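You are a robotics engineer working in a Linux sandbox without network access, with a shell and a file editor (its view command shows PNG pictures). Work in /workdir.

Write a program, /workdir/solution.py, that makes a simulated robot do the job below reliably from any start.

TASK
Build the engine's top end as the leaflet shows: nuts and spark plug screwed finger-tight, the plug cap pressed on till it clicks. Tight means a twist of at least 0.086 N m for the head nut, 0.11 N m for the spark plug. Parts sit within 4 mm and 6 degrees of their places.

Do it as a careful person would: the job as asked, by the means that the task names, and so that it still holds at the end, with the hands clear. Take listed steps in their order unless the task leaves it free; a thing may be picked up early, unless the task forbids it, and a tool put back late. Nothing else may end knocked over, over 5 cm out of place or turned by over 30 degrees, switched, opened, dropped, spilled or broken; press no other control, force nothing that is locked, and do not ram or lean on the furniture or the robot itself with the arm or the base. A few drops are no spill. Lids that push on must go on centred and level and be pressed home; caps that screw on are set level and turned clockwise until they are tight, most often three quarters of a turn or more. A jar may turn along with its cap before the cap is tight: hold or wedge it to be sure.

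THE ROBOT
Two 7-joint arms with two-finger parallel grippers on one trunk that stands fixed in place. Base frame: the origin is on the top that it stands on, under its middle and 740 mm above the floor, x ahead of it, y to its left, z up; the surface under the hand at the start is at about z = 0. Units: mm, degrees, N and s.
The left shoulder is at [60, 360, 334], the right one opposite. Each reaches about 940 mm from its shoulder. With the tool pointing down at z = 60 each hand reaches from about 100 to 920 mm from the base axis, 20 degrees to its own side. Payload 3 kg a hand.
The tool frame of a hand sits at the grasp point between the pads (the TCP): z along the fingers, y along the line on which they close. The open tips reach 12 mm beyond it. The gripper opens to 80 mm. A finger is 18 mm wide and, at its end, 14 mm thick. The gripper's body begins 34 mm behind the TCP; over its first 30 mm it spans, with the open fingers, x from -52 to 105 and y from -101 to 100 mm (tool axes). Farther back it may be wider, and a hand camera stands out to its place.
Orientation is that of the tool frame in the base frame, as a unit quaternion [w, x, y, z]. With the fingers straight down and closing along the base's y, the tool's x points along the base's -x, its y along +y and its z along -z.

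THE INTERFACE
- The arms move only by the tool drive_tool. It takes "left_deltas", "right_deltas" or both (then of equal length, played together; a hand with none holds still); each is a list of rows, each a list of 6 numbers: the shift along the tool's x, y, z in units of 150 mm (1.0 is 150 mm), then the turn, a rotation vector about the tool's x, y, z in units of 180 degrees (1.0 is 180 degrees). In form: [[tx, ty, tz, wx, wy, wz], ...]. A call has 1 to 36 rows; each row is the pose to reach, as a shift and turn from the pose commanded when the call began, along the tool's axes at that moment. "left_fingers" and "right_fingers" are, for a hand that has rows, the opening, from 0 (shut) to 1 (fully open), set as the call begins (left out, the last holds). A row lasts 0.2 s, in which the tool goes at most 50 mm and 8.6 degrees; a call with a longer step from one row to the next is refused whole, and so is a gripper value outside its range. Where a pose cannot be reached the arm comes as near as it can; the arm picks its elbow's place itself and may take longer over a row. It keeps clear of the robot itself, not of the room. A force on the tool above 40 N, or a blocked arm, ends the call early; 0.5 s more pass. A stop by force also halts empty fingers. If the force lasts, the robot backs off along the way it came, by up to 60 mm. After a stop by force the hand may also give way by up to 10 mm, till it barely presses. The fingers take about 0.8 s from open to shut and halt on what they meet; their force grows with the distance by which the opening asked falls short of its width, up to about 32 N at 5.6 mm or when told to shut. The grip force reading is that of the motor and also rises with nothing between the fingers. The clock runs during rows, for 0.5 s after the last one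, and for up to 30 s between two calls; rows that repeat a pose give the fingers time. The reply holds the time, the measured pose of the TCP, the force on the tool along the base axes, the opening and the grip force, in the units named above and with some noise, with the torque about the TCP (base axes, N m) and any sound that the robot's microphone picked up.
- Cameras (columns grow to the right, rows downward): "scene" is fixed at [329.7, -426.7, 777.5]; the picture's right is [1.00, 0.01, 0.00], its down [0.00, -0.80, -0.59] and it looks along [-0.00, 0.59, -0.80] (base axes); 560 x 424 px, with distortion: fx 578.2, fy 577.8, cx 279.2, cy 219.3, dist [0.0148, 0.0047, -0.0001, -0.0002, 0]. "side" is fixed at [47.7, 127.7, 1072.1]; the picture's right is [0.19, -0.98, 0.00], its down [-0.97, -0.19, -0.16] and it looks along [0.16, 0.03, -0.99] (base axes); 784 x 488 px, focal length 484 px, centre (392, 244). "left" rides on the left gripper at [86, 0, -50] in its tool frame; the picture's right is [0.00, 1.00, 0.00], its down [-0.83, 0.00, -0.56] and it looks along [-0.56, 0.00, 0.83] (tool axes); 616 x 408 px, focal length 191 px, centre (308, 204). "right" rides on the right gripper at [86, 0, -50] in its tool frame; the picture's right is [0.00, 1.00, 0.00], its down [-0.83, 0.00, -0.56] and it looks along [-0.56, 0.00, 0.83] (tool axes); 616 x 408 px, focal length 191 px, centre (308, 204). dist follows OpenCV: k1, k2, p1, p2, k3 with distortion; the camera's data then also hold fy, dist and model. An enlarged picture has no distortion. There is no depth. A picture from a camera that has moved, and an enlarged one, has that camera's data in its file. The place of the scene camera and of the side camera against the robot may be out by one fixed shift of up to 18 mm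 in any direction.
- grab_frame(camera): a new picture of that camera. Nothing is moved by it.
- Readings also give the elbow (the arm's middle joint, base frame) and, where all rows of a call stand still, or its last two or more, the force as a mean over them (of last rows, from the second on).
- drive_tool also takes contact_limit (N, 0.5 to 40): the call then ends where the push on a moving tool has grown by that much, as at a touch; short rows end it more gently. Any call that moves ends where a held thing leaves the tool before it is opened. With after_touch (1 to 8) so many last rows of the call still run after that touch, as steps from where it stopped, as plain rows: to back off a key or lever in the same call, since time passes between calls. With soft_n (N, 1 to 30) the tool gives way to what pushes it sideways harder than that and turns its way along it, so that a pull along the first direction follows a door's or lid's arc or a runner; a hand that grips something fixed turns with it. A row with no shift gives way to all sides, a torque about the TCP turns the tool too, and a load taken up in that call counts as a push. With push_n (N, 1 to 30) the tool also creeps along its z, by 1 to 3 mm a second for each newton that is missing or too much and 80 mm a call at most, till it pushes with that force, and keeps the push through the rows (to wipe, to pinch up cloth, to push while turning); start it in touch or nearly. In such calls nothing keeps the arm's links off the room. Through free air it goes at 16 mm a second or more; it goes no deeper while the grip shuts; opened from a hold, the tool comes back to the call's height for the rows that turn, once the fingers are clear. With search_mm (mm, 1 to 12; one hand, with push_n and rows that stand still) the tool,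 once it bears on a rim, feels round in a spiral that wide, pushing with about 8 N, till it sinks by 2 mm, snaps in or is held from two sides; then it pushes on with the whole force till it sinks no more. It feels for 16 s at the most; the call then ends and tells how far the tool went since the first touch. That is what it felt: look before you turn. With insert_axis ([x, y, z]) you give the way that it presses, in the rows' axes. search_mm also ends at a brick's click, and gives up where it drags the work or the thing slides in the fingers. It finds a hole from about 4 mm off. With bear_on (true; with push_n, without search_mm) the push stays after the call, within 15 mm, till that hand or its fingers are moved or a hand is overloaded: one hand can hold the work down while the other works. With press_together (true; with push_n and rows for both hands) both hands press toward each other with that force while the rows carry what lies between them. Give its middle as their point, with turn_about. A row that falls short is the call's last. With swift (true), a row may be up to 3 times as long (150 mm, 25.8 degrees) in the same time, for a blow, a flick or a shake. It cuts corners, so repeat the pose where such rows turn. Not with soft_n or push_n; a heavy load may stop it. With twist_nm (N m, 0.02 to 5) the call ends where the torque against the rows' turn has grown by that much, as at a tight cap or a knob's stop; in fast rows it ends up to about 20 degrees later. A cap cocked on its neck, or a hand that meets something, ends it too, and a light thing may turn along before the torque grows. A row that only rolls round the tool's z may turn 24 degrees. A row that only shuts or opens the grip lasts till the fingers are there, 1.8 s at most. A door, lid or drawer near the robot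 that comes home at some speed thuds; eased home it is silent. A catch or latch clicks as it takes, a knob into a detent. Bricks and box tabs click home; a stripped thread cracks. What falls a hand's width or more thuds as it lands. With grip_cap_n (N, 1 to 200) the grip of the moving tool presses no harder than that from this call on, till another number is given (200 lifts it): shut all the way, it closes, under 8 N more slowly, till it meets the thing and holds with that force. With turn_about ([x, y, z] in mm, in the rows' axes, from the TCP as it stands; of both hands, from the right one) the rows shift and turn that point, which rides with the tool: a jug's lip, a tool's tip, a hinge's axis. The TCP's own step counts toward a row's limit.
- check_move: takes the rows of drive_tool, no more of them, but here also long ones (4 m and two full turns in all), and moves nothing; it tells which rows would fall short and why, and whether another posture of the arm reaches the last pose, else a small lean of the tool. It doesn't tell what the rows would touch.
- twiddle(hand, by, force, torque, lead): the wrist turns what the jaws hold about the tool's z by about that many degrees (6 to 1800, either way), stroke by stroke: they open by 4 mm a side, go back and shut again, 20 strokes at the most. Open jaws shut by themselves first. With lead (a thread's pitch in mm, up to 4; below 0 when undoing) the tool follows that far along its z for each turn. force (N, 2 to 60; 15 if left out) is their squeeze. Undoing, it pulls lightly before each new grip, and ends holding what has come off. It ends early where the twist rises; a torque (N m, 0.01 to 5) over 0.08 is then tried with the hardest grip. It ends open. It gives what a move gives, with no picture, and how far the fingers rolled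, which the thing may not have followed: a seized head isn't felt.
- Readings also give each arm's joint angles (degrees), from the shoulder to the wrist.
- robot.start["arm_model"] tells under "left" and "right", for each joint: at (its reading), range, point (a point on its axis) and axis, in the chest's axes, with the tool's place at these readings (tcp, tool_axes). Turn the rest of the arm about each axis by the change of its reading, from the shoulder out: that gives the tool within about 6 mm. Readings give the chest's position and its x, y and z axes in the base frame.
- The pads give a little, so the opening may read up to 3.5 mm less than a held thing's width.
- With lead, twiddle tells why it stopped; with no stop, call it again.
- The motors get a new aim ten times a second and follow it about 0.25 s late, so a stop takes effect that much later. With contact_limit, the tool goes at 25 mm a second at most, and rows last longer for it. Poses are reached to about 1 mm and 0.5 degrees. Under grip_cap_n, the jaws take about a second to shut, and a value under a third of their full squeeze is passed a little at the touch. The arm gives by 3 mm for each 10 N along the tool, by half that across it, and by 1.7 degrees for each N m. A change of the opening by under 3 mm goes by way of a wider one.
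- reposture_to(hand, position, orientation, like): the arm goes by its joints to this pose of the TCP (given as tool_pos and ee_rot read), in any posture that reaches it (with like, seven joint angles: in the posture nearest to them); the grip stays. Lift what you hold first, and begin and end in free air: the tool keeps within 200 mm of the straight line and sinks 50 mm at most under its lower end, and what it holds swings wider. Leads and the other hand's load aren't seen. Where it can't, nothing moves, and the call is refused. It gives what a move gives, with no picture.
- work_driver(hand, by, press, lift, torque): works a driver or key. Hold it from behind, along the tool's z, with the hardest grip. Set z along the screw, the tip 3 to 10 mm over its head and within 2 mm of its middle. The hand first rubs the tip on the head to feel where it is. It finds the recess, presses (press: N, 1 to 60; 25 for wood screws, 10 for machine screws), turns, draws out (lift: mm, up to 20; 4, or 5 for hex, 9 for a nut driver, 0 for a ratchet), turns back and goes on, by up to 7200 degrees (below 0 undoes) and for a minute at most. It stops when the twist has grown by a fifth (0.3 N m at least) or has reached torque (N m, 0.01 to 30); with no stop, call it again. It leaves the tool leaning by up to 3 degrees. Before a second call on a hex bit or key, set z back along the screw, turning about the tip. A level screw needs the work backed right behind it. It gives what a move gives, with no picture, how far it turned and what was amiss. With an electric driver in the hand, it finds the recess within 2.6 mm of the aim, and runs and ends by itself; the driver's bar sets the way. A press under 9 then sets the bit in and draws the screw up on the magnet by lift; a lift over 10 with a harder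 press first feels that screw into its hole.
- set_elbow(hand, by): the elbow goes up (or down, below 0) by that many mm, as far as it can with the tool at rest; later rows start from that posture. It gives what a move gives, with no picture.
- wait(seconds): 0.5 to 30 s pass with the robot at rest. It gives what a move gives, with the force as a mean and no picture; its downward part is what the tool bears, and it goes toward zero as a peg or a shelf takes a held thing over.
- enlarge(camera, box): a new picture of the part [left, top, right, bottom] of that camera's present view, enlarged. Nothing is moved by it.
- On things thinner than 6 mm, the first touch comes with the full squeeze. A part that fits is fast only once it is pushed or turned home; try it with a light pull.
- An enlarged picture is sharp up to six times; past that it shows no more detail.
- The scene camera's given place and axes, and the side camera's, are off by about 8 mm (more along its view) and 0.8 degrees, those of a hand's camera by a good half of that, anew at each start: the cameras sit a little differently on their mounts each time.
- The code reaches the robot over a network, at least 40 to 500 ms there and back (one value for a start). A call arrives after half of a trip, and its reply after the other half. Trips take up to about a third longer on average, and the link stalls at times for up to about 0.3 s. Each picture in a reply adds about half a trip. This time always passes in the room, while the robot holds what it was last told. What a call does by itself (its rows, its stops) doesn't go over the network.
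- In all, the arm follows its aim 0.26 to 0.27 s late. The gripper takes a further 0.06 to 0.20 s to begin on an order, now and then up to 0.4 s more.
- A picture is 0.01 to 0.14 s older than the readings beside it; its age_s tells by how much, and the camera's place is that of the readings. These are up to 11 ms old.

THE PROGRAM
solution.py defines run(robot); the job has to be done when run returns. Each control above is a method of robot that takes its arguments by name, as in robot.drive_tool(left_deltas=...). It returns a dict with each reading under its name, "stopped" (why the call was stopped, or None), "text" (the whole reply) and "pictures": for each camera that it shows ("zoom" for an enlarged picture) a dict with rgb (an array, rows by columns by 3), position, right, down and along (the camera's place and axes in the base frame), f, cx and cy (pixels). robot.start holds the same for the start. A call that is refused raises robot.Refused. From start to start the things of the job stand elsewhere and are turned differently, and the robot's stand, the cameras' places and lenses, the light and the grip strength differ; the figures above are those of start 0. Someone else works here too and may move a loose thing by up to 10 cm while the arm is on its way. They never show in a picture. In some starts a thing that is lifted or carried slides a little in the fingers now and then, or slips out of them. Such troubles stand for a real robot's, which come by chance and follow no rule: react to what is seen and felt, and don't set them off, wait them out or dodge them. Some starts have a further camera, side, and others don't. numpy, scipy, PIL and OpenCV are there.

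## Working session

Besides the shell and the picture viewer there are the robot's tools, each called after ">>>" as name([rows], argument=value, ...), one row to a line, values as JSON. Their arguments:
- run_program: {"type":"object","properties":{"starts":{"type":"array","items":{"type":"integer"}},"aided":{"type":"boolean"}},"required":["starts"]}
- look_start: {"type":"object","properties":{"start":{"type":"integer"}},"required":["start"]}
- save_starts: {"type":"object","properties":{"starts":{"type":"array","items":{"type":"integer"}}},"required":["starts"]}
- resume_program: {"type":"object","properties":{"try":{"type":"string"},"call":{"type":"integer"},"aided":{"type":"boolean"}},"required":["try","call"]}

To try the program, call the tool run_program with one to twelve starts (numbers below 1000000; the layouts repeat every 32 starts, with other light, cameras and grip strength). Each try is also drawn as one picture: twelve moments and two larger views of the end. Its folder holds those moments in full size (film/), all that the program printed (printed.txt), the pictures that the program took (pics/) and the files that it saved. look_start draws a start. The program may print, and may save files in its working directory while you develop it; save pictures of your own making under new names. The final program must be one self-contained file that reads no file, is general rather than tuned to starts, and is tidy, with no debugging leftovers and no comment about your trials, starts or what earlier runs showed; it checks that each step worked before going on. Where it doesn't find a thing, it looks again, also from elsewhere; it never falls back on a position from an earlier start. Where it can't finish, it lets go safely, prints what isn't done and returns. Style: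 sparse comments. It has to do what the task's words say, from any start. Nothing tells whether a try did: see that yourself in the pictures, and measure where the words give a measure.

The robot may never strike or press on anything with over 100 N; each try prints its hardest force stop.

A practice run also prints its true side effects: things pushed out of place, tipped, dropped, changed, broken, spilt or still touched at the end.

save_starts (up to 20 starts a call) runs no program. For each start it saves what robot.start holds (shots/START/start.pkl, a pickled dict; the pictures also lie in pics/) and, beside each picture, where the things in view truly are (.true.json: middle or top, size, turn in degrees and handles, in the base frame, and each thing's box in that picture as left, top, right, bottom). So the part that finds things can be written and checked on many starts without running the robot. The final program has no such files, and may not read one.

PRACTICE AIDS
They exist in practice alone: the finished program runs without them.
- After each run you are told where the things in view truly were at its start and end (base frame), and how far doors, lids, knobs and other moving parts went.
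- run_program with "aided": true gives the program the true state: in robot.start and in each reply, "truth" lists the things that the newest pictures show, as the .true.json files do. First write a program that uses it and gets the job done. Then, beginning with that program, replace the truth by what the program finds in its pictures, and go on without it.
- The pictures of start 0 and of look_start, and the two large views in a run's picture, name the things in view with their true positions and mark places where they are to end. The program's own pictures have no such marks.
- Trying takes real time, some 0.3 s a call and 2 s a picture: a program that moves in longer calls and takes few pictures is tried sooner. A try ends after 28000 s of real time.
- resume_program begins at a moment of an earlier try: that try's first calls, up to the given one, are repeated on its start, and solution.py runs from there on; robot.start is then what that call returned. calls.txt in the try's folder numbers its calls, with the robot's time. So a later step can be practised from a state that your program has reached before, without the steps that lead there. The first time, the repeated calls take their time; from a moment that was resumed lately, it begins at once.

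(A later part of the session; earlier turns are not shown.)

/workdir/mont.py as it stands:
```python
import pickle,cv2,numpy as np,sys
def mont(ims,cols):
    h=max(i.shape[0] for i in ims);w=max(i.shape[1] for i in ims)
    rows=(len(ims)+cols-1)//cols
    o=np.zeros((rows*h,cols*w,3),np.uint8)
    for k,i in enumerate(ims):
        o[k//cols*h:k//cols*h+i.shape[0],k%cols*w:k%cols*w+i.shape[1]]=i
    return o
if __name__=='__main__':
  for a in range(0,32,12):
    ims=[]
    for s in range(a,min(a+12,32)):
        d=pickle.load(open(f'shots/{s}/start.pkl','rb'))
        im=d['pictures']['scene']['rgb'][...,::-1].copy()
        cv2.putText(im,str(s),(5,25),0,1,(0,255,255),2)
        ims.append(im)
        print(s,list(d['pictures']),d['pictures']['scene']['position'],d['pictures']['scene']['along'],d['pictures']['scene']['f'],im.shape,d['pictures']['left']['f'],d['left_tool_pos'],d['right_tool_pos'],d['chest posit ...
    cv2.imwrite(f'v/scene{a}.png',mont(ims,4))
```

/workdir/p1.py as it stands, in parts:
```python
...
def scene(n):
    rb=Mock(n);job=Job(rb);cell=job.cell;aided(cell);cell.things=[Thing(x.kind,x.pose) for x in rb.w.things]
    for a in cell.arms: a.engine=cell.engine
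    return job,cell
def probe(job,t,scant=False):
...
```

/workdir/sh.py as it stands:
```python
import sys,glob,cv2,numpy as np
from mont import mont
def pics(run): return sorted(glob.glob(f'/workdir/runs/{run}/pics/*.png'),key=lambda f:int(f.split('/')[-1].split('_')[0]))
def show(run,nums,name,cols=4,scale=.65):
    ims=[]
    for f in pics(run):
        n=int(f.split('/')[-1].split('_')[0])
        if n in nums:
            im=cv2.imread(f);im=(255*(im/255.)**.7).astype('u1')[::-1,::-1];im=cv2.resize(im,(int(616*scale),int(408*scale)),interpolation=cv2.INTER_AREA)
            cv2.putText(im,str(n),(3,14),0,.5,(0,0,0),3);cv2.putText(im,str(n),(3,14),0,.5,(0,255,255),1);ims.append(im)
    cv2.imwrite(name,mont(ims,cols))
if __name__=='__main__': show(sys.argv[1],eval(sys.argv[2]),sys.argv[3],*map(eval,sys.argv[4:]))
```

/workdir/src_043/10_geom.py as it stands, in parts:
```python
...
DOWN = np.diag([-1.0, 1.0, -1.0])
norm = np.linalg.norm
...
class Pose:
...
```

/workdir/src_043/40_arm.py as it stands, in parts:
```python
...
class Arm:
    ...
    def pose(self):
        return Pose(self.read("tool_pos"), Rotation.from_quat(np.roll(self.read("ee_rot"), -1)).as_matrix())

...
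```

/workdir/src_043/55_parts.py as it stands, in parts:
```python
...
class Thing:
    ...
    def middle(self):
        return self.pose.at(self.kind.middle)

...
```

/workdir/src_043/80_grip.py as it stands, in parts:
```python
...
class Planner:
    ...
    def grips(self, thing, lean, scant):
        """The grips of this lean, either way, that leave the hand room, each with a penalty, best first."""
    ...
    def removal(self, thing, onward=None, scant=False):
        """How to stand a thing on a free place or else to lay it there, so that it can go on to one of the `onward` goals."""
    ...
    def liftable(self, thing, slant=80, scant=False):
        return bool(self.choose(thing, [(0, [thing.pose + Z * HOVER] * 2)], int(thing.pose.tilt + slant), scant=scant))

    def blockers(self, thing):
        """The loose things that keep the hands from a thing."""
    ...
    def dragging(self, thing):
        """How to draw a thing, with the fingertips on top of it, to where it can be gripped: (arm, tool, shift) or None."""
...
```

```bash
cd /workdir; cat > q10.py <<'E'
from p1 import *
import time
job,cell=scene(11)
t=min([t for t in cell.things if t.kind.name=='dowel'],key=lambda t:norm(t.middle-(199,272,0)))
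print(t.pose.p,t.pose.tilt,t.pose.R[:,2],cell.engine.p,cell.engine.yaw)
for x in cell.things:
    if norm(x.middle-t.middle)<260: print(x.kind.name,x.middle.round(),round(x.pose.tilt))
for a in cell.arms: print(a.side,a.shoulder)
t0=time.time()
print('blockers',[b.kind.name for b in job.planner.blockers(t)],time.time()-t0,flush=True)
print('scant');probe(job,t,True)
print('drag',job.planner.dragging(t),time.time()-t0,flush=True)
cell.things=[t];print('alone');probe(job,t)
E
OMP_NUM_THREADS=1 timeout 150 python3 q10.py; grep -n "def link_gap" -B1 -A22 src/40_arm.py; grep -n '"dowel"' -A6 src/55_parts.py | head -30
```

```text
[200. 272.   0.] 0.0 [0. 0. 1.] [320. 355.   0.] 0.0
head gasket [245. 500.  19.] 0
nut [ 55. 183.   9.] 0
nut [232.  81.   9.] 0
nut [246. 136.   9.] 0
nut [442. 334.   9.] 0
dowel [200. 272.   8.] 0
dowel [293.  64.   8.] 0
plug cap [278. 199.  25.] 0
spark plug [282. 456.  36.] 0
left [ 60.  359.9 334.1]
right [  60.  -360.1  334.1]
blockers [] 17.98421335220337
scant
0 0 [('left', 0, -99, 0), ('right', 0, -99, 0)]
10 2 [('left', 2, 24, 2), ('right', 2, 24, 2)]
20 6 [('left', 6, 1, 0), ('right', 6, 1, 0)]
30 2 [('left', 2, -17, 0), ('right', 2, -17, 0)]
40 0 [('left', 0, -99, 0), ('right', 0, -99, 0)]
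50 0 [('left', 0, -99, 0), ('right', 0, -99, 0)]
60 0 [('left', 0, -99, 0), ('right', 0, -99, 0)]
70 0 [('left', 0, -99, 0), ('right', 0, -99, 0)]
80 0 [('left', 0, -99, 0), ('right', 0, -99, 0)]
drag None 58.12021231651306
alone
0 0 [('left', 0, -99, 0), ('right', 0, -99, 0)]
10 0 [('left', 0, -99, 0), ('right', 0, -99, 0)]
20 2 [('left', 2, -2, 0), ('right', 2, -2, 0)]
30 2 [('left', 2, -17, 0), ('right', 2, -17, 0)]
40 0 [('left', 0, -99, 0), ('right', 0, -99, 0)]
50 0 [('left', 0, -99, 0), ('right', 0, -99, 0)]
60 0 [('left', 0, -99, 0), ('right', 0, -99, 0)]
70 0 [('left', 0, -99, 0), ('right', 0, -99, 0)]
80 0 [('left', 0, -99, 0), ('right', 0, -99, 0)]
61-
62:    def link_gap(self, Q, with_other=True):
63-        """Room round the links, and between the hand and its own arm, for each posture."""
64-        c = self.chain
65-        R, t = c.frames(Q)
66-        balls = np.einsum("nkij,kj->nki", R[:, c.link], c.centres) + t[:, c.link]
67-        hand = np.einsum("nij,kj->nki", R[:, 6], c.home.at(HAND_HULL[::2])) + t[:, 6, None]
68-        moving, outer, inner, fore = c.link > 1, c.link > 4, c.link < 3, c.link == 4
69-        room = self.cell.solids() + (self.other.solids() if with_other else self.other.core)
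70-        best = np.minimum(gap(room, balls[:, moving], c.radii[moving]), gap(self.base, balls[:, c.link > 3], c.radii[c.link > 3]))
71-        apart = norm(balls[:, outer, None] - balls[:, None, inner], axis=-1) - c.radii[outer, None] - c.radii[inner]
72-        best = np.minimum(best, apart.min((1, 2)) + 12)
73-        for links, slack in ((inner, 0), (fore, 22)):
74-            apart = norm(hand[:, :, None] - balls[:, None, links], axis=-1) - c.radii[links]
75-            best = np.minimum(best, apart.min((1, 2)) + slack)
76-        return best
77-
78-    def hand_gap(self, poses, points, skip=(), with_other=True):
79-        room = self.cell.solids(skip) + self.base + (self.other.solids() if with_other else self.other.core)
80-        return gap(room, np.array([p.at(points) for p in poses]))
81-
82-    def cost(self, Q, near):
83-        limits = self.chain.limits
84-        edge = np.minimum(Q - limits[:, 0], limits[:, 1] - Q)
131:    Kind("dowel", DOWEL, 0.37, [post(5, 0, 16)], 0, [Hold((0, 0, 16), 10), Hold((0, 0, 15), 10, penalty=70, offset=(0, 0, -6.5))],
132-         fingertips((13, 9), 10) + endwise(16), shiny),
133-    gasket("base gasket", -1, -0.08),
134-    Kind("barrel", BARREL, 0.47, [Solid((-49, 49), (-33, 33), (0, 66), 10), Solid((-14, 14), (-57, -33), (14, 42))], 360,
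135-         [Hold((x, 0, 68), 66, (0, 180), 4 * abs(x)) for x in (0, 12, -12, 24, -24)],
136-         [Hold((x, 0, z), 33, (90, 270), penalty, (0, 0, back), most_lean=lean) for x in (32.5, -32.5)
137-          for z, penalty, back, lean in ((59, 0, -1, 30), (63, 60, -2, 40), (70, 200, 0, 60))], colourless(square(25, 18, 40, 10))),
```

```bash
cd /workdir; cat > q11.py <<'E'
from p1 import *
import time
job,cell=scene(11)
t=min([t for t in cell.things if t.kind.name=='dowel'],key=lambda t:norm(t.middle-(199,272,0)))
def sl(p): return round((p@Pose(R=DOWN)).tilt)
t0=time.time()
for lean in range(0,35,5):
    print(lean,[(round(p),sl(t.pose@g.pose),round((t.pose@g.pose).yaw),g.pose.p.round(1).tolist(),g.opening) for p,g in job.planner.grips(t,lean,True)])
print('liftable',job.planner.liftable(t,scant=True),time.time()-t0,flush=True)
c=job.planner.removal(t,None,True);print(c and (c[0].side,sl(t.pose@c[1].pose),c[1].pose.p,c[2][-1].p),time.time()-t0)
E
OMP_NUM_THREADS=1 timeout 100 python3 q11.py; grep -n "def fingertips" -A10 src/55_parts.py; cat src/75_find.py
```

```text
0 []
5 []
10 [(160, 10, 12, [5.5, 3.2, 20.0], 24), (172, 10, 12, [5.5, 3.2, 16.0], 24)]
15 [(125, 15, 12, [6.0, 3.5, 19.4], 24), (131, 15, 12, [1.8, 1.0, 20.7], 24), (137, 15, 12, [6.0, 3.5, 15.4], 24), (143, 15, 12, [1.8, 1.0, 16.7], 24)]
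20 [(99, 20, 12, [2.4, 1.4, 20.5], 24), (111, 20, 12, [2.4, 1.4, 16.5], 24), (115, 20, 12, [6.4, 3.7, 18.8], 24), (127, 20, 12, [6.4, 3.7, 15.9], 24), (156, 20, 12, [-1.7, -1.0, 22.2], 24), (168, 20, 12, [-1.7, -1.0, 18.2], 24)]
25 [(104, 25, 12, [2.9, 1.7, 20.3], 24), (116, 25, 12, [2.9, 1.7, 16.3], 24), (131, 25, 12, [-1.0, -0.6, 22.4], 24), (143, 25, 12, [-1.0, -0.6, 18.4], 24)]
30 [(182, 30, 12, [-0.3, -0.2, 22.4], 24), (194, 30, 12, [-0.3, -0.2, 18.4], 24)]
liftable True 2.9299821853637695
('right', 10, array([ 5.47,  3.16, 20.01]), array([200.,  15.,   0.])) 6.658145904541016
48:def fingertips(heights, width, yaws=range(0, 360, 10)):
49-    """Holds by the very ends of the fingers, for a part in a tight place."""
50-    return [Hold((0, 0, z), width, yaws, 6 * abs(x) + 3 * abs(z - heights[0]), (x, 0, -8)) for z in heights for x in (0, 5, -5)]
51-
52-
53-def endwise(length):
54-    """Holds from end to end, for a part that lies close along something."""
55-    return [Hold((0, 0, length / 2), length, penalty=20 + 6 * abs(x), offset=(x, 0, -5), roll=roll, most_lean=0)
56-            for roll in (90, -90) for x in (0, 4, -4)]
57-
58-
BENCH = (-310, 250), (-440, 400)
SURE, CLOSE, LIKELY, DOUBTFUL = 0.75, 0.62, 0.55, 0.42
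LOOKOUTS = [[(-100, 170), (-100, -200), (70, 170), (70, -200)], [(-200, -20), (140, 0), (-40, 300), (-40, -330)],
            [(-230, 270), (150, 300), (-230, -330), (150, -330)]]


def find_engine(cell):
    """The crankcase's rough pose, from whichever camera shows it."""
    rests = [upright((0, 0, 0), yaw) for yaw in range(0, 360, 10)]
    cameras = [c for c in ("scene", "left", "side", "right") if c in cell.robot.start["pictures"]]
    for arm in [None] + cell.arms:
        if arm:
            cell.go(arm, [hand_pose((330, 0.7 * arm.shoulder[1], 480), 0, 20)])
        for camera in [arm.side, "scene"] if arm else cameras:
            wide, found = View(cell.picture(camera)), [(0, None)]
            for pose in sweep(ENGINE, wide, rests, grid((100, 650), (-700, 800), 8), 8, 3):
                middle, size = pose.at((0, -25, 90)), vec(*wide.rgb.shape[1::-1])
                half = size / 2 * np.clip(290 * wide.scale(middle) / size[1], 1 / 6, 0.9)
                centre = np.clip(wide.project(middle), half, size - half)
                view = View(cell.picture(camera, np.r_[centre - half, centre + half]))
                pose = nudged(pose, adjust(ENGINE, [view], lambda x, _: nudged(pose, x), (10, 10, 10, 1, 1, 5), (4, 2, 1, 0.7)))
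                found.append((match(ENGINE, [view], [pose], 0.7)[0] * view.shows(pose.at(ENGINE.points)).mean(), pose))
            score, pose = max(found, key=lambda f: f[0])
            log("engine", camera, [round(f[0], 2) for f in found], pose and pose.p)
            if score > 0.22:
                return upright(pose.p * vec(1, 1, 0), pose.yaw)
    raise Failed("the crankcase was not found")


def calibrate(cell, arm):
    """Finds how a camera truly sits on its hand, and the engine's exact pose, from views all round it."""
    engine, views, target = cell.engine, [], cell.engine.at((0, -25, 100))
    near = np.degrees(np.arctan2(*(arm.shoulder - target)[1::-1]))
    for azimuth, elevation in ((near - 75, 55), (near - 30, 88), (near, 50), (near + 75, 55), (near + 140, 70)):
        if cell.go_look(arm, target, [(azimuth + d, elevation + e, r, 2 * abs(d) + 2 * abs(e) + abs(r - 280) / 2)
                                      for d in (0, -20, 20, -40, 40) for e in (0, -15, 15) for r in (280, 360)], ("engine",)):
            views.append(cell.look(arm, target, 240))
    if len(views) < 3:
        return False

    def place(x, view):
        return view.pose @ (view.given @ nudged(Pose(), x[:6])).inv @ nudged(engine, np.r_[x[6:9], 0, 0, x[9]])

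    def misses(x):
        return np.concatenate([x / spread] + [(v.project(place(x, v).at(corners)) - uv).ravel() / 8 for v, uv in zip(views, seen)])

    spread = vec(6, 6, 8, 0.7, 0.7, 0.7, 25, 25, 0.7, 2)
    corners = square(25, 55, 0, y=-30)
    corners = np.vstack([corners, corners * 0.5 + 200 * Z])
    seen = [view.project((engine + register(view, ENGINE, engine, 55)[0]).at(corners)) for view in views]
    x = least_squares(misses, np.zeros(10), loss="soft_l1").x
    x = adjust(ENGINE, views, place, spread, (2.5, 1.5, 0.8, 0.4, 0.25, 0.25), x)
    arm.mount = nudged(Pose(), x[:6])
    arm.engine = nudged(engine, np.r_[x[6:9], 0, 0, x[9]])
    log("calibrated", x, np.array([match(ENGINE, [v], [place(x, v)], 0.3)[0] for v in views]))
    return sum(match(ENGINE, [v], [place(x, v)], 0.3)[0] > 0.28 for v in views) >= 3


def prepare(cell):
    """Finds the engine and makes the hands' cameras ready."""
    cell.fixed["unseen"] = [Solid((0, 2000), (-2000, 2000), (0, 280))]
    engine = find_engine(cell)
    cell.furnish(engine, 35)
    cell.fixed["unseen"] = [Solid(*BENCH, (0, 75), 0, engine),
                            Solid((-340, 340), (0, 300), (0, 310), 0, engine @ upright((90, 0, 0), -90) @ SHEET)]
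    for arm in sorted(cell.arms, key=lambda a: norm(a.shoulder - engine.p)):
        for _ in range(2 if norm((arm.shoulder - engine.p)[:2]) < 850 else 0):
            if calibrate(cell, arm):
                cell.ready.append(arm)
                cell.furnish(cell.ready[0].engine)
                break
    if not cell.ready:
        raise Failed("the crankcase could not be measured")


class Finder:
    """Finds the parts in the hands' pictures and keeps the cell's list of things up to date."""

    def __init__(self, cell):
        self.cell = cell
        self.sights, self.examined, self.missed = [], [], []

    def spots(self, kind, area, anywhere):
        """The free places in an area of the engine's frame where a part could lie, at the height of what bears it."""
        flat = grid(*area, kind.grain)
        shelves = [CASE[0], HOLDER[0]] + RACK[1:] * (kind.shape is GASKET) + HOLDER[1:] * anywhere
        spots = self.cell.engine.at(np.vstack([flat] + [flat[s.distance(flat + Z) < 0] + s.bounds[2, 1] * Z for s in shelves]))
        solids = self.cell.solids(("bench", "unseen")) + [s.grown(-8) for a in self.cell.arms for s in a.base[1:]]
        return spots[gap(solids, (spots + Z * min(kind.top / 2, 5))[:, None], most=5) > 0.5]

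    @staticmethod
    def shown(kind, view, pose):
        """The share of a part's edges that nothing hides."""
        return view.edges(kind.shape, pose)[2].sum() / kind.shape.seen_from(pose.local(view.pose.p))[2].sum()

    def score(self, kind, views, pose, known=False):
        """How surely a part shows at a pose, from 0 to about 1; each view may be out by a little."""
        total, count = 0.0, 0.15 if known else 0.3
        for view in views:
            shown = self.shown(kind, view, pose)
            if shown > 0.25:
                shift, fit = register(view, kind.shape, pose, doubt=0.8)
                likely = known or kind.looks(view, pose + shift, kind.shape)
                total, count = total + shown * fit * (1 if likely else 0.4), count + shown
        return total / count / kind.usual

    @staticmethod
    def promise(kind, views, pose):
        """A quick, rough score of a pose in all the views that show it."""
        fits = [match(kind.shape, [view], [pose], 0.6 * kind.grain)[0] * (1 if kind.looks(view, pose, kind.shape) else 0.6)
                for view in views if view.shows(pose.at([kind.middle]))[0]]
        return sum(fits) / (len(fits) + 0.3)

    @staticmethod
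    def fit(kind, views, pose, coarse, fine=0.8):
        """The pose near this one that fits the views best."""
        level = pose.tilt < 1
        spin = 8 if kind.period or not level else 0.02
        for width in (coarse, fine):
            pivot, start = pose.at(kind.middle), pose
            spread = (3, 3, 0.2, 0.02, 0.02, spin) if level else (3, 3, 1, 3, 3, spin)
            x = adjust(kind.shape, views, lambda x, _: nudged(start, x, pivot), spread, (width, width / 2))
            pose = nudged(start, x, pivot)
        if kind.period < 360:
            return pose
        return max((pose, pose @ upright((0, 0, 0), 180)), key=lambda p: sum(
            (match(kind.shape, [v], [p], 0.8)[0] - 0.15) * v.edges(kind.shape, p)[2].sum() for v in views))

    def candidates(self, kind, views, area, fallen=False):
        """Likely places of a kind of part in an area, as (score, thing)."""
        spots, found = self.spots(kind, area, fallen), []
        views = [self.cell.screened(view) for view in views]
        for view in views:
            poses = sweep(kind.shape, view, kind.fallen if fallen else kind.standing, spots, kind.grain, 8 if kind.size > 80 else 25)
            for pose in sorted(poses, key=lambda p: -self.promise(kind, views, p))[:self.missing(kind) + 2]:
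                if all(norm(pose.at(kind.middle) - thing.middle) > 2 * kind.grain + 3 or score < SURE for score, thing in found):
                    pose = self.fit(kind, views, pose, kind.grain)
                    found.append((self.score(kind, views, pose), Thing(kind, pose)))
            if sum(score > 0.9 for score, _ in found) >= self.missing(kind):
                break
        return found

    def missing(self, kind):
        return self.cell.wanted.count(kind.name) - sum(thing.kind is kind for thing in self.cell.things)

    def is_new(self, thing):
        core = thing.pose.at(thing.kind.middle + 0.5 * (thing.kind.skin - thing.kind.middle))
        known = [s for other in self.cell.things for s in other.solids()]
        known += [bolt.grown(6).within(self.cell.engine) for bolt in BOLTS if thing.kind.size < 30]
        return self.missing(thing.kind) > 0 and gap(known, core) > 0

    def trust(self, thing, close=False):
        """A factor that falls each time that such a thing was reached for or, unless seen close, looked for there in vain."""
        kind = thing.kind
        missed, examined = (sum(t.kind is kind and norm(t.middle - thing.middle) < kind.size / 2 + 5 and abs(t.pose.tilt - thing.pose.tilt) < apart
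                                for t in vain) for vain, apart in ((self.missed, 30), (self.examined, 181)))
        return (0.75 if kind.size < 30 else 0.9) ** missed * 0.75 ** (examined * (not close))

    def accept(self, found, least):
        for score, thing in sorted(found, key=lambda f: -f[0]):
            if score > least and self.is_new(thing):
                log("found", thing.kind.name, score, self.cell.engine.local(thing.middle), thing.pose.tilt)
                self.cell.things.append(thing)

    def examine(self, thing):
        """Looks closely at a doubtful sighting, from two sides or four, and takes in what is really there."""
        cell, sides = self.cell, []
        area = cell.engine.local(thing.middle)[:2, None] + vec(-1, 1) * (thing.kind.size / 2 + 10)
        for _ in range(2):
            looks = [cell.close_view(thing.middle, thing.kind.size + 80, 55, sides, ("holder",)) for _ in range(2)]
            views = [view for arm, view in looks if arm]
            found = self.candidates(thing.kind, views, area) + self.candidates(thing.kind, views, area, True)
            log("examined", thing.kind.name, cell.engine.local(thing.middle), len(views), [(t.kind.name, round(s, 2), round(t.pose.tilt)) for s, t in sorted(found, key=lambda f: -f[0])[:4]])
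            found = [(score * self.trust(t, True), t) for score, t in found]
            self.accept(found, CLOSE)
            if not any(score > DOUBTFUL + 0.03 and self.is_new(t) for score, t in found):
                break
        if self.is_new(thing):
            self.examined.append(thing)

    def detect(self, views, area, kinds):
        """Adds the missing parts that stand plainly in these views, large ones first, and examines doubtful signs of some kinds."""
        found = []
        for fallen, kind in itertools.product((False, True), sorted(KINDS.values(), key=lambda k: -k.size)):
            if self.missing(kind) > 0 and (kind in kinds or not fallen):
                found += self.candidates(kind, views, area, fallen)
                self.accept([(score * self.trust(thing), thing) for score, thing in found if thing.pose.tilt < 1], SURE)
                self.follow_up(found, kinds, LIKELY)
        self.follow_up(found, kinds, DOUBTFUL)

    def follow_up(self, found, kinds, least):
        for score, thing in sorted(found, key=lambda f: -f[0]):
            if thing.kind in kinds and score * self.trust(thing) > least and self.is_new(thing):
                found.remove((score, thing))
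                self.examine(thing)

    def find_leaflet(self):
        """Finds the leaflet on its stand, which the arms have to keep clear of."""
        cell = self.cell
        target, rests = cell.engine.at((276, 0, 133)), [upright((0, 0, 0), cell.engine.yaw + a) for a in np.arange(-112, -67, 2)]
        views, spots = [], cell.engine.at(grid((110, 290), (-190, 190), 6))
        for azimuth in (180, 140, 220):
            bearings = [(cell.engine.yaw + azimuth + a, e, r, 2 * abs(a) + abs(e - 50) + abs(r - 430) / 2)
                        for a in (0, -15, 15) for e in (40, 50, 60, 70) for r in (380, 430, 480)]
            arm = next((arm for arm in cell.ready if cell.go_look(arm, target, bearings)), None)
            if arm:
                views.append(cell.screened(cell.look(arm)))
                poses = [nudged(pose, adjust(LEAFLET, views, lambda x, _: nudged(pose, x), (15, 15, 0.5, 0.3, 0.3, 3), (8, 4, 2, 1)))
                         for pose in sweep(LEAFLET, views[-1], rests, spots, 8, 4)]
                fits = [match(LEAFLET, views, [pose], 1)[0] for pose in poses]
                log("leaflet", np.array(fits), [cell.engine.local(p.p) for p in poses])
                if max(fits, default=0) > 0.4:
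                    note(views[-1], "LEAFLET", poses[np.argmax(fits)])
                    cell.fixed["leaflet"] = [Solid((-220, 220), (-3, 160), (-20, 308), 0, poses[np.argmax(fits)] @ SHEET)]
                    return
        cell.fixed["leaflet"] = [Solid((-340, 340), (0, 300), (0, 310), 0, cell.engine @ upright((150, 0, 0), -90) @ SHEET)]

    def overlook(self, target, size, distance):
        """A view of a place from above and from a new side, as a list that is empty if no hand gets there."""
        used = [unit(eye - target) for place, eye in self.sights if norm(place - target) < 40]
        bearings = [(a, e, distance + d, 4 * (90 - e) + abs(d) + 250 * sum(u @ turn(Z, a) @ turn(Y, -e) @ X > 0.95 for u in used))
                    for a in range(0, 360, 30) for e in (90, 80, 65) for d in (0, 50, -50)]
        for arm in sorted(self.cell.ready, key=lambda a: norm(a.shoulder - target)):
            if self.cell.go_look(arm, target, bearings, self.cell.things + ["engine", "holder", "rack", *KINDS]):
                self.sights.append((target, (arm.pose @ LENS).p))
                return [self.cell.look(arm, target, size, 2)]
        return []

    def survey(self, kinds=tuple(KINDS.values())):
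        """Looks over the whole bench, and again from elsewhere while one of these kinds is missing."""
        for lookouts in LOOKOUTS:
            self.detect([view for x, y in lookouts for view in self.overlook(self.cell.engine.at((x, y, 0)), 520, 430)], BENCH, kinds)
            if not any(self.missing(kind) for kind in kinds):
                break
        self.cell.fixed.pop("unseen", None)

    def search(self, kind, around=None, views=()):
        """Looks for a missing part: first round a place, then everywhere."""
        count = self.missing(kind)
        if around is not None:
            area = self.cell.engine.local(around)[:2, None] + (-135, 135)
            self.accept([(score * self.trust(thing), thing) for score, thing in self.candidates(kind, views, area)], SURE)
            for _ in range(2):
                if self.missing(kind) == count:
                    self.detect(self.overlook(around * vec(1, 1, 0), 300, 300), area, [kind])
        if self.missing(kind) == count:
            self.survey([kind])

    def confirm(self, thing, views, reach=0.0):
        """Corrects a thing's pose from close views, the newest first, and tells whether it may still be there."""
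        kind, views = thing.kind, [self.cell.screened(view, (thing,)) for view in views]
        edge_on = kind.size > 100 and abs(unit(thing.pose.local(views[0].pose.p) - kind.top * Z)[2]) < 0.25
        if edge_on or self.shown(kind, views[0], thing.pose) < 0.3:
            log("hidden", kind.name)
            return True
        poses = [thing.pose]
        if reach:
            spots = thing.pose.p + grid((-reach, reach), (-reach, reach), kind.grain / 2)
            poses += sweep(kind.shape, views[0], [Pose((0, 0, 0), thing.pose.R)], spots, kind.grain / 2)
        poses = [self.fit(kind, views, pose, kind.grain / 2 if reach else 0.8, 0.3) for pose in poses]
        scores = [self.score(kind, views[:1], pose, True) for pose in poses]
        log("confirm", kind.name, np.array(scores), poses[np.argmax(scores)].p - thing.pose.p)
        note(views[0], kind.name, poses[np.argmax(scores)])
        if max(scores) < (LIKELY if reach else DOUBTFUL):
            self.missed.append(thing)
            return False
        thing.pose = poses[np.argmax(scores)]
        return True
```

```bash
cd /workdir; wc -l runs/043_start715/calls.txt; ls runs/043_start715; ls runs/043_start715/pics | grep png | tr '\n' ' '; cut -c1-110 runs/043_start715/calls.txt | awk 'NR%1==0' | grep -v "drive_tool" | head -120 | cut -c1-100
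```

```text
1193 runs/043_start715/calls.txt
calls.txt
film
film.png
pics
printed.txt
solution.py
000_left.png 000_right.png 000_scene.png 000_side.png 001_scene.png 002_zoom.png 003_zoom.png 004_zoom.png 009_zoom.png 015_zoom.png 017_zoom.png 020_zoom.png 022_zoom.png 030_zoom.png 032_zoom.png 035_zoom.png 037_zoom.png 040_zoom.png 050_left.png 054_zoom.png 055_zoom.png 056_zoom.png 057_zoom.png 063_zoom.png 064_zoom.png 065_zoom.png 066_zoom.png 071_zoom.png 072_zoom.png 073_zoom.png 074_zoom.png 079_zoom.png 080_zoom.png 081_zoom.png 082_zoom.png 093_zoom.png 096_zoom.png 1002_zoom.png 1003_zoom.png 1004_zoom.png 1005_zoom.png 1011_zoom.png 1012_zoom.png 1013_zoom.png 1014_zoom.png 1020_zoom.png 1021_zoom.png 1022_zoom.png 1023_zoom.png 1028_zoom.png 1029_zoom.png 1030_zoom.png 1031_zoom.png 1036_zoom.png 107_zoom.png 1090_zoom.png 1098_zoom.png 1103_zoom.png 1105_zoom.png 1107_zoom.png 1108_zoom.png 1109_zoom.png 1110_zoom.png 1117_zoom.png 1122_zoom.png 1127_zoom.png 1129_zoom.png 1135_zoom.png 1136_zoom.png 1137_zoom.png 1138_zoom.png 1143_zoom.png 1144_zoom.png 1145_zoom.png 1146_zoom.png 1151_zoom.png 1152_zoom.png 1153_zoom.png 1154_zoom.png 1158_zoom.png 1159_zoom.png 1160_zoom.png 1161_zoom.png 1166_zoom.png 1167_zoom.png 1168_zoom.png 1169_zoom.png 1173_zoom.png 1174_zoom.png 1175_zoom.png 1176_zoom.png 1180_zoom.png 1185_zoom.png 1190_zoom.png 1191_zoom.png 1192_zoom.png 1193_zoom.png 1197_zoom.png 1198_zoom.png 1199_zoom.png 1200_zoom.png 1205_zoom.png 1206_zoom.png 1207_zoom.png 1208_zoom.png 1212_zoom.png 1214_zoom.png 1216_zoom.png 1219_zoom.png 1224_zoom.png 1226_zoom.png 1232_zoom.png 1233_zoom.png 1234_zoom.png 1235_zoom.png 1238_zoom.png 1239_zoom.png 1240_zoom.png 1241_zoom.png 1247_zoom.png 1248_zoom.png 1249_zoom.png 1250_zoom.png 1254_zoom.png 1255_zoom.png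 1256_zoom.png 1257_zoom.png 1264_zoom.png 1271_zoom.png 1277_zoom.png 1279_zoom.png 1285_zoom.png 1287_zoom.png 1289_zoom.png 1294_zoom.png 132_zoom.png 138_zoom.png 142_zoom.png 156_zoom.png 194_zoom.png 200_zoom.png 206_zoom.png 211_zoom.png 219_zoom.png 220_zoom.png 221_zoom.png 222_zoom.png 228_zoom.png 234_zoom.png 236_zoom.png 242_zoom.png 243_zoom.png 244_zoom.png 245_zoom.png 247_zoom.png 256_zoom.png 262_zoom.png 263_zoom.png 264_zoom.png 265_zoom.png 271_zoom.png 278_zoom.png 285_zoom.png 286_zoom.png 287_zoom.png 288_zoom.png 293_zoom.png 294_zoom.png 295_zoom.png 296_zoom.png 300_zoom.png 301_zoom.png 302_zoom.png 303_zoom.png 306_zoom.png 307_zoom.png 308_zoom.png 309_zoom.png 315_zoom.png 320_zoom.png 323_zoom.png 328_zoom.png 329_zoom.png 330_zoom.png 331_zoom.png 335_zoom.png 336_zoom.png 337_zoom.png 338_zoom.png 343_zoom.png 344_zoom.png 345_zoom.png 346_zoom.png 351_zoom.png 353_zoom.png 359_zoom.png 360_zoom.png 361_zoom.png 362_zoom.png 365_zoom.png 366_zoom.png 367_zoom.png 368_zoom.png 374_zoom.png 375_zoom.png 376_zoom.png 377_zoom.png 380_zoom.png 381_zoom.png 382_zoom.png 383_zoom.png 388_zoom.png 393_zoom.png 395_zoom.png 399_zoom.png 405_zoom.png 414_zoom.png 421_zoom.png 428_zoom.png 436_zoom.png 437_zoom.png 438_zoom.png 439_zoom.png 445_zoom.png 446_zoom.png 447_zoom.png 448_zoom.png 454_zoom.png 455_zoom.png 456_zoom.png 457_zoom.png 461_zoom.png 462_zoom.png 463_zoom.png 464_zoom.png 470_zoom.png 475_zoom.png 476_zoom.png 477_zoom.png 478_zoom.png 482_zoom.png 483_zoom.png 484_zoom.png 485_zoom.png 490_zoom.png 491_zoom.png 492_zoom.png 493_zoom.png 498_zoom.png 503_zoom.png 511_zoom.png 512_zoom.png 513_zoom.png 514_zoom.png 520_zoom.png 521_zoom.png 522_zoom.png 523_zoom.png 530_zoom.png 531_zoom.png 532_zoom.png 533_zoom.png 537_zoom.png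 538_zoom.png 539_zoom.png 540_zoom.png 545_zoom.png 554_zoom.png 558_zoom.png 563_zoom.png 570_zoom.png 572_zoom.png 573_zoom.png 574_zoom.png 575_zoom.png 581_zoom.png 587_zoom.png 595_zoom.png 611_zoom.png 620_zoom.png 625_zoom.png 627_zoom.png 629_zoom.png 630_zoom.png 631_zoom.png 632_zoom.png 638_zoom.png 644_zoom.png 649_zoom.png 651_zoom.png 657_zoom.png 658_zoom.png 659_zoom.png 660_zoom.png 662_zoom.png 663_zoom.png 664_zoom.png 665_zoom.png 670_zoom.png 671_zoom.png 672_zoom.png 673_zoom.png 677_zoom.png 678_zoom.png 679_zoom.png 680_zoom.png 685_zoom.png 686_zoom.png 687_zoom.png 688_zoom.png 693_zoom.png 694_zoom.png 695_zoom.png 696_zoom.png 699_zoom.png 701_zoom.png 707_zoom.png 709_zoom.png 730_zoom.png 736_zoom.png 740_zoom.png 741_zoom.png 742_zoom.png 743_zoom.png 748_zoom.png 749_zoom.png 750_zoom.png 751_zoom.png 756_zoom.png 757_zoom.png 758_zoom.png 759_zoom.png 764_zoom.png 769_zoom.png 775_zoom.png 776_zoom.png 777_zoom.png 778_zoom.png 782_zoom.png 783_zoom.png 784_zoom.png 785_zoom.png 790_zoom.png 791_zoom.png 792_zoom.png 793_zoom.png 798_zoom.png 799_zoom.png 800_zoom.png 801_zoom.png 806_zoom.png 812_zoom.png 814_zoom.png 819_zoom.png 829_zoom.png 834_zoom.png 836_zoom.png 841_zoom.png 842_zoom.png 843_zoom.png 844_zoom.png 846_zoom.png 847_zoom.png 848_zoom.png 849_zoom.png 851_zoom.png 856_zoom.png 862_zoom.png 863_zoom.png 864_zoom.png 865_zoom.png 870_zoom.png 871_zoom.png 872_zoom.png 873_zoom.png 877_zoom.png 878_zoom.png 879_zoom.png 880_zoom.png 884_zoom.png 885_zoom.png 886_zoom.png 887_zoom.png 892_zoom.png 893_zoom.png 894_zoom.png 895_zoom.png 899_zoom.png 900_zoom.png 901_zoom.png 902_zoom.png 908_zoom.png 909_zoom.png 910_zoom.png 911_zoom.png 920_zoom.png 922_zoom.png 936_zoom.png 937_zoom.png 938_zoom.png 939_zoom.png 943_zoom.png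 944_zoom.png 945_zoom.png 946_zoom.png 952_zoom.png 953_zoom.png 954_zoom.png 955_zoom.png 959_zoom.png 960_zoom.png 961_zoom.png 962_zoom.png 965_zoom.png 970_zoom.png 974_zoom.png 985_zoom.png 992_zoom.png 997_zoom.png 1 0.1 s grab_frame
2 2.3 s enlarge
3 2.5 s enlarge
4 2.6 s enlarge
5 4.7 s reposture_to
6 6.4 s reposture_to
8 7.5 s enlarge
9 9.2 s reposture_to
10 11.0 s reposture_to
11 12.9 s reposture_to
13 13.9 s enlarge
15 16.0 s enlarge
17 19.2 s enlarge
19 22.2 s enlarge
20 25.1 s reposture_to
21 27.0 s reposture_to
22 28.5 s reposture_to
23 30.8 s reposture_to
25 32.6 s enlarge
27 35.0 s enlarge
29 37.1 s enlarge
31 40.4 s enlarge
33 43.4 s enlarge
34 46.4 s reposture_to
35 48.0 s reposture_to
36 49.6 s reposture_to
37 51.1 s reposture_to
38 52.1 s reposture_to
39 54.1 s reposture_to
41 55.1 s grab_frame
42 57.1 s reposture_to
43 58.6 s reposture_to
45 59.7 s enlarge
46 59.8 s enlarge
47 59.9 s enlarge
48 60.0 s enlarge
49 61.8 s reposture_to
50 63.2 s reposture_to
51 64.7 s reposture_to
53 65.7 s enlarge
54 65.8 s enlarge
55 65.9 s enlarge
56 66.0 s enlarge
57 67.9 s reposture_to
58 69.5 s reposture_to
60 70.5 s enlarge
61 70.6 s enlarge
62 70.7 s enlarge
63 70.8 s enlarge
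64 72.4 s reposture_to
65 73.9 s reposture_to
67 74.9 s enlarge
68 75.0 s enlarge
69 75.1 s enlarge
70 75.2 s enlarge
72 109.1 s reposture_to
73 110.4 s reposture_to
74 112.5 s reposture_to
75 114.3 s reposture_to
76 116.7 s reposture_to
78 121.5 s enlarge
81 124.9 s enlarge
86 131.7 s reposture_to
90 137.5 s enlarge
113 161.2 s enlarge
116 167.2 s reposture_to
118 171.7 s enlarge
121 175.2 s enlarge
126 181.9 s reposture_to
127 183.1 s reposture_to
128 184.9 s reposture_to
129 186.6 s reposture_to
130 188.3 s reposture_to
134 192.7 s enlarge
166 223.8 s reposture_to
167 226.7 s reposture_to
169 227.8 s enlarge
170 259.2 s reposture_to
171 262.2 s reposture_to
172 265.2 s reposture_to
174 267.8 s enlarge
176 271.7 s reposture_to
177 274.1 s reposture_to
179 276.1 s enlarge
181 280.3 s reposture_to
182 283.2 s reposture_to
184 284.8 s enlarge
186 288.0 s reposture_to
187 290.2 s reposture_to
188 291.8 s reposture_to
189 293.4 s reposture_to
191 295.9 s enlarge
192 296.0 s enlarge
193 296.1 s enlarge
194 296.2 s enlarge
196 330.5 s reposture_to
197 333.6 s reposture_to
199 335.5 s enlarge
201 340.4 s reposture_to
202 343.7 s reposture_to
204 345.3 s enlarge
206 349.2 s enlarge
208 352.9 s reposture_to
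209 355.1 s reposture_to
210 357.2 s reposture_to
212 358.3 s enlarge
213 358.4 s enlarge
214 358.5 s enlarge
215 358.6 s enlarge
217 362.6 s enlarge
219 364.8 s reposture_to
220 366.2 s reposture_to
221 367.5 s reposture_to
222 368.8 s reposture_to
223 369.9 s reposture_to
225 371.0 s enlarge
226 373.5 s reposture_to
227 375.3 s reposture_to
228 377.2 s reposture_to
229 379.4 s reposture_to
```

```bash
cd /workdir; python3 sh.py 043_start715 "[93,96,107,132,138,142,156,194,200,206,211,228]" v/a.png; cat dbg.py | head -60; cat c4.py | head -40
```

```text
import resource,pickle,time,io,base64,traceback
np.set_printoptions(precision=2,suppress=True,linewidth=250)
LOG=[];TAG=[''];NCALL=[0];CELL=[None];OUT=[];T0=time.time()
def log(*a):
    c=CELL[0]
    if c is None: return
    OUT.append(f"[{NCALL[0]} {c.state['time_s']:.0f}s p{len(LOG)}] "+' '.join(f'{x:.2f}' if isinstance(x,float) else str(x) for x in a))
    open('log.txt','w').write('\n'.join(OUT)+'\n')
_look=Cell.look
def look(self,arm,target=None,size=None,tiles=1):
    v=_look(self,arm,target,size,tiles)
    LOG.append(dict(rgb=cv2.imencode('.png',v.rgb)[1].tobytes(),f=v.f,centre=v.centre,given=(v.given.p,v.given.R),pose=(v.pose.p,v.pose.R),hand=arm.side,t=self.state['time_s'],tag=TAG[0],
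       tools=[(a.pose.p,a.pose.R,a.opening) for a in self.arms],q=[a.q for a in self.arms],target=target,items=[],truth=self.state.get('truth'),call=NCALL[0],
       things=[(t.kind.name,t.pose.p,t.pose.R) for t in self.things]))
    if self.engine is not None: LOG[-1]['E']=(self.engine.p,self.engine.R)
    if tiles>1: LOG[-1]['engine']=LOG[-1]['E']
    v.rec=LOG[-1]
    return v
Cell.look=look
def trace(arm,what,down,stopped):
    n=arm.engine.inv@arm.carried
    with open('trace.txt','a') as f: print(NCALL[0],TAG[0],what,f'{down:.1f}',int(bool(stopped)),n.p,f'{n.yaw:.1f}',arm.pose.p-arm.aim.p,arm.force,arm.read('ft_torque'),file=f)
def note(v,name,pose): v.rec['items'].append((name,pose.p,pose.R))
def dump(): pickle.dump(LOG,open('log.pkl','wb'))
NAMES={'hollow dowel':'dowel','cylinder barrel':'barrel','cylinder head':'head','head nut':'nut'}
def aided(cell,engine=True,T=None):
    T=T or cell.robot.start['truth']
    if engine:
        g=[t for t in T if t['name']=='base gasket'][0]['centre']
        cell.furnish(Pose((g[0]+75,g[1]-245,0)));cell.ready=[a for a in cell.arms if norm((a.shoulder-cell.engine.p)[:2])<850]
    cell.fixed.pop('unseen',None)
    for t in T:
        n=NAMES.get(t['name'],t['name'])
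        if n=='top end leaflet':
            cell.fixed['leaflet']=[Solid((-220,220),(-3,160),(-20,308)).within(upright(t['centre'][:2]+[0],t['yaw'])@Pose((0,-97,0),turn(X,-28.7)))]
        elif n in KINDS and not t['tilt']:
            P=upright(t['centre'][:2]+[t['foot_top_z'][0]],t['yaw'])
            if n=='barrel': P=P@Pose((0,12,0))
            cell.things.append(Thing(KINDS[n],P))
_call=Cell.call
def call(self,control,**a):
    NCALL[0]+=1;CELL[0]=self
    try: r=_call(self,control,**a)
    except Failed as e:
        log('REFUSED',e,{k:np.array(v) for k,v in a.items() if k in('position','like')},a.get('hand'),[(x.q,x.pose.p) for x in self.arms]);raise
    x=[l[:200] for l in r['text'].split('\n') if 'reach' in l or 'heard' in l or 'left the' in l or 'slip' in l]
    if x or r['stopped'] and not ('as much as was asked' in r['stopped'] or control=='twiddle'): log('NOTE',control,r['stopped'],x)
    return r
Cell.call=call
class _P(pickle.Pickler):
    def persistent_id(self,o):
        if isinstance(o,type) and globals().get(o.__name__) is o and o.__module__==Pose.__module__: return ('g',o.__name__)
        if isinstance(o,Kind): return ('k',o.name)
        if type(o).__name__=='Robot': return ('r',0)
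def checkpoint(job,name):
    cell=job.cell;st=cell.state;cell.state={k:v for k,v in st.items() if k!='pictures'}
    with open(f'ck_{NCALL[0]}_{name}.pkl'.replace(' ','_'),'wb') as f: _P(f).dump((NCALL[0],job))
    cell.state=st;log('checkpoint',name)
def unpickle(data,robot):
    class U(pickle.Unpickler):
_survey=Finder.survey
def survey(self,*a):
    _survey(self,*a)
    log('survey',[(t.kind.name,*self.cell.engine.local(t.middle).round().tolist(),round(t.pose.tilt),round(float(getattr(t,'score',0)),2)) for t in self.cell.things],'missing',[k.name for k in KINDS.values() if self.missing(k)],f'cpu {time.process_time():.0f}')
Finder.survey=survey
_search=Finder.search
def search(self,kind,around=None,views=()):
    log('search',kind.name,None if around is None else self.cell.engine.local(around))
    _search(self,kind,around,views)
    log('searched',[(*self.cell.engine.local(t.middle).round().tolist(),round(t.pose.tilt),round(float(getattr(t,'score',0)),2)) for t in self.cell.things if t.kind is kind],f'cpu {time.process_time():.0f}')
Finder.search=search
def run(robot):
    job=None
    try:
        job=restore(robot)
        if job is None:
            job=Job(robot);cell=job.cell
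            prepare(cell)
            log('ready',[a.side for a in cell.ready],cell.engine.p,cell.engine.yaw)
            job.finder.find_leaflet()
            job.finder.survey()
        job.build()
    except Failed as e: log('STOPPED',e);print(e)
    except Exception: log(traceback.format_exc());print(traceback.format_exc()[-250:])
    finally:
        try: job.finish()
        finally: dump()
    print('built',len(job.built),'troubles',sum('TROUBLE' in l for l in OUT),f'real {time.time()-T0:.0f} cpu {time.process_time():.0f}')
STOP=13
LIMIT=7500
_call2=Cell.call
def call2(self,control,**a):
    global LIMIT
    if time.time()-T0>LIMIT: LIMIT+=2000;raise RuntimeError("dev time limit")
    return _call2(self,control,**a)
Cell.call=call2
```

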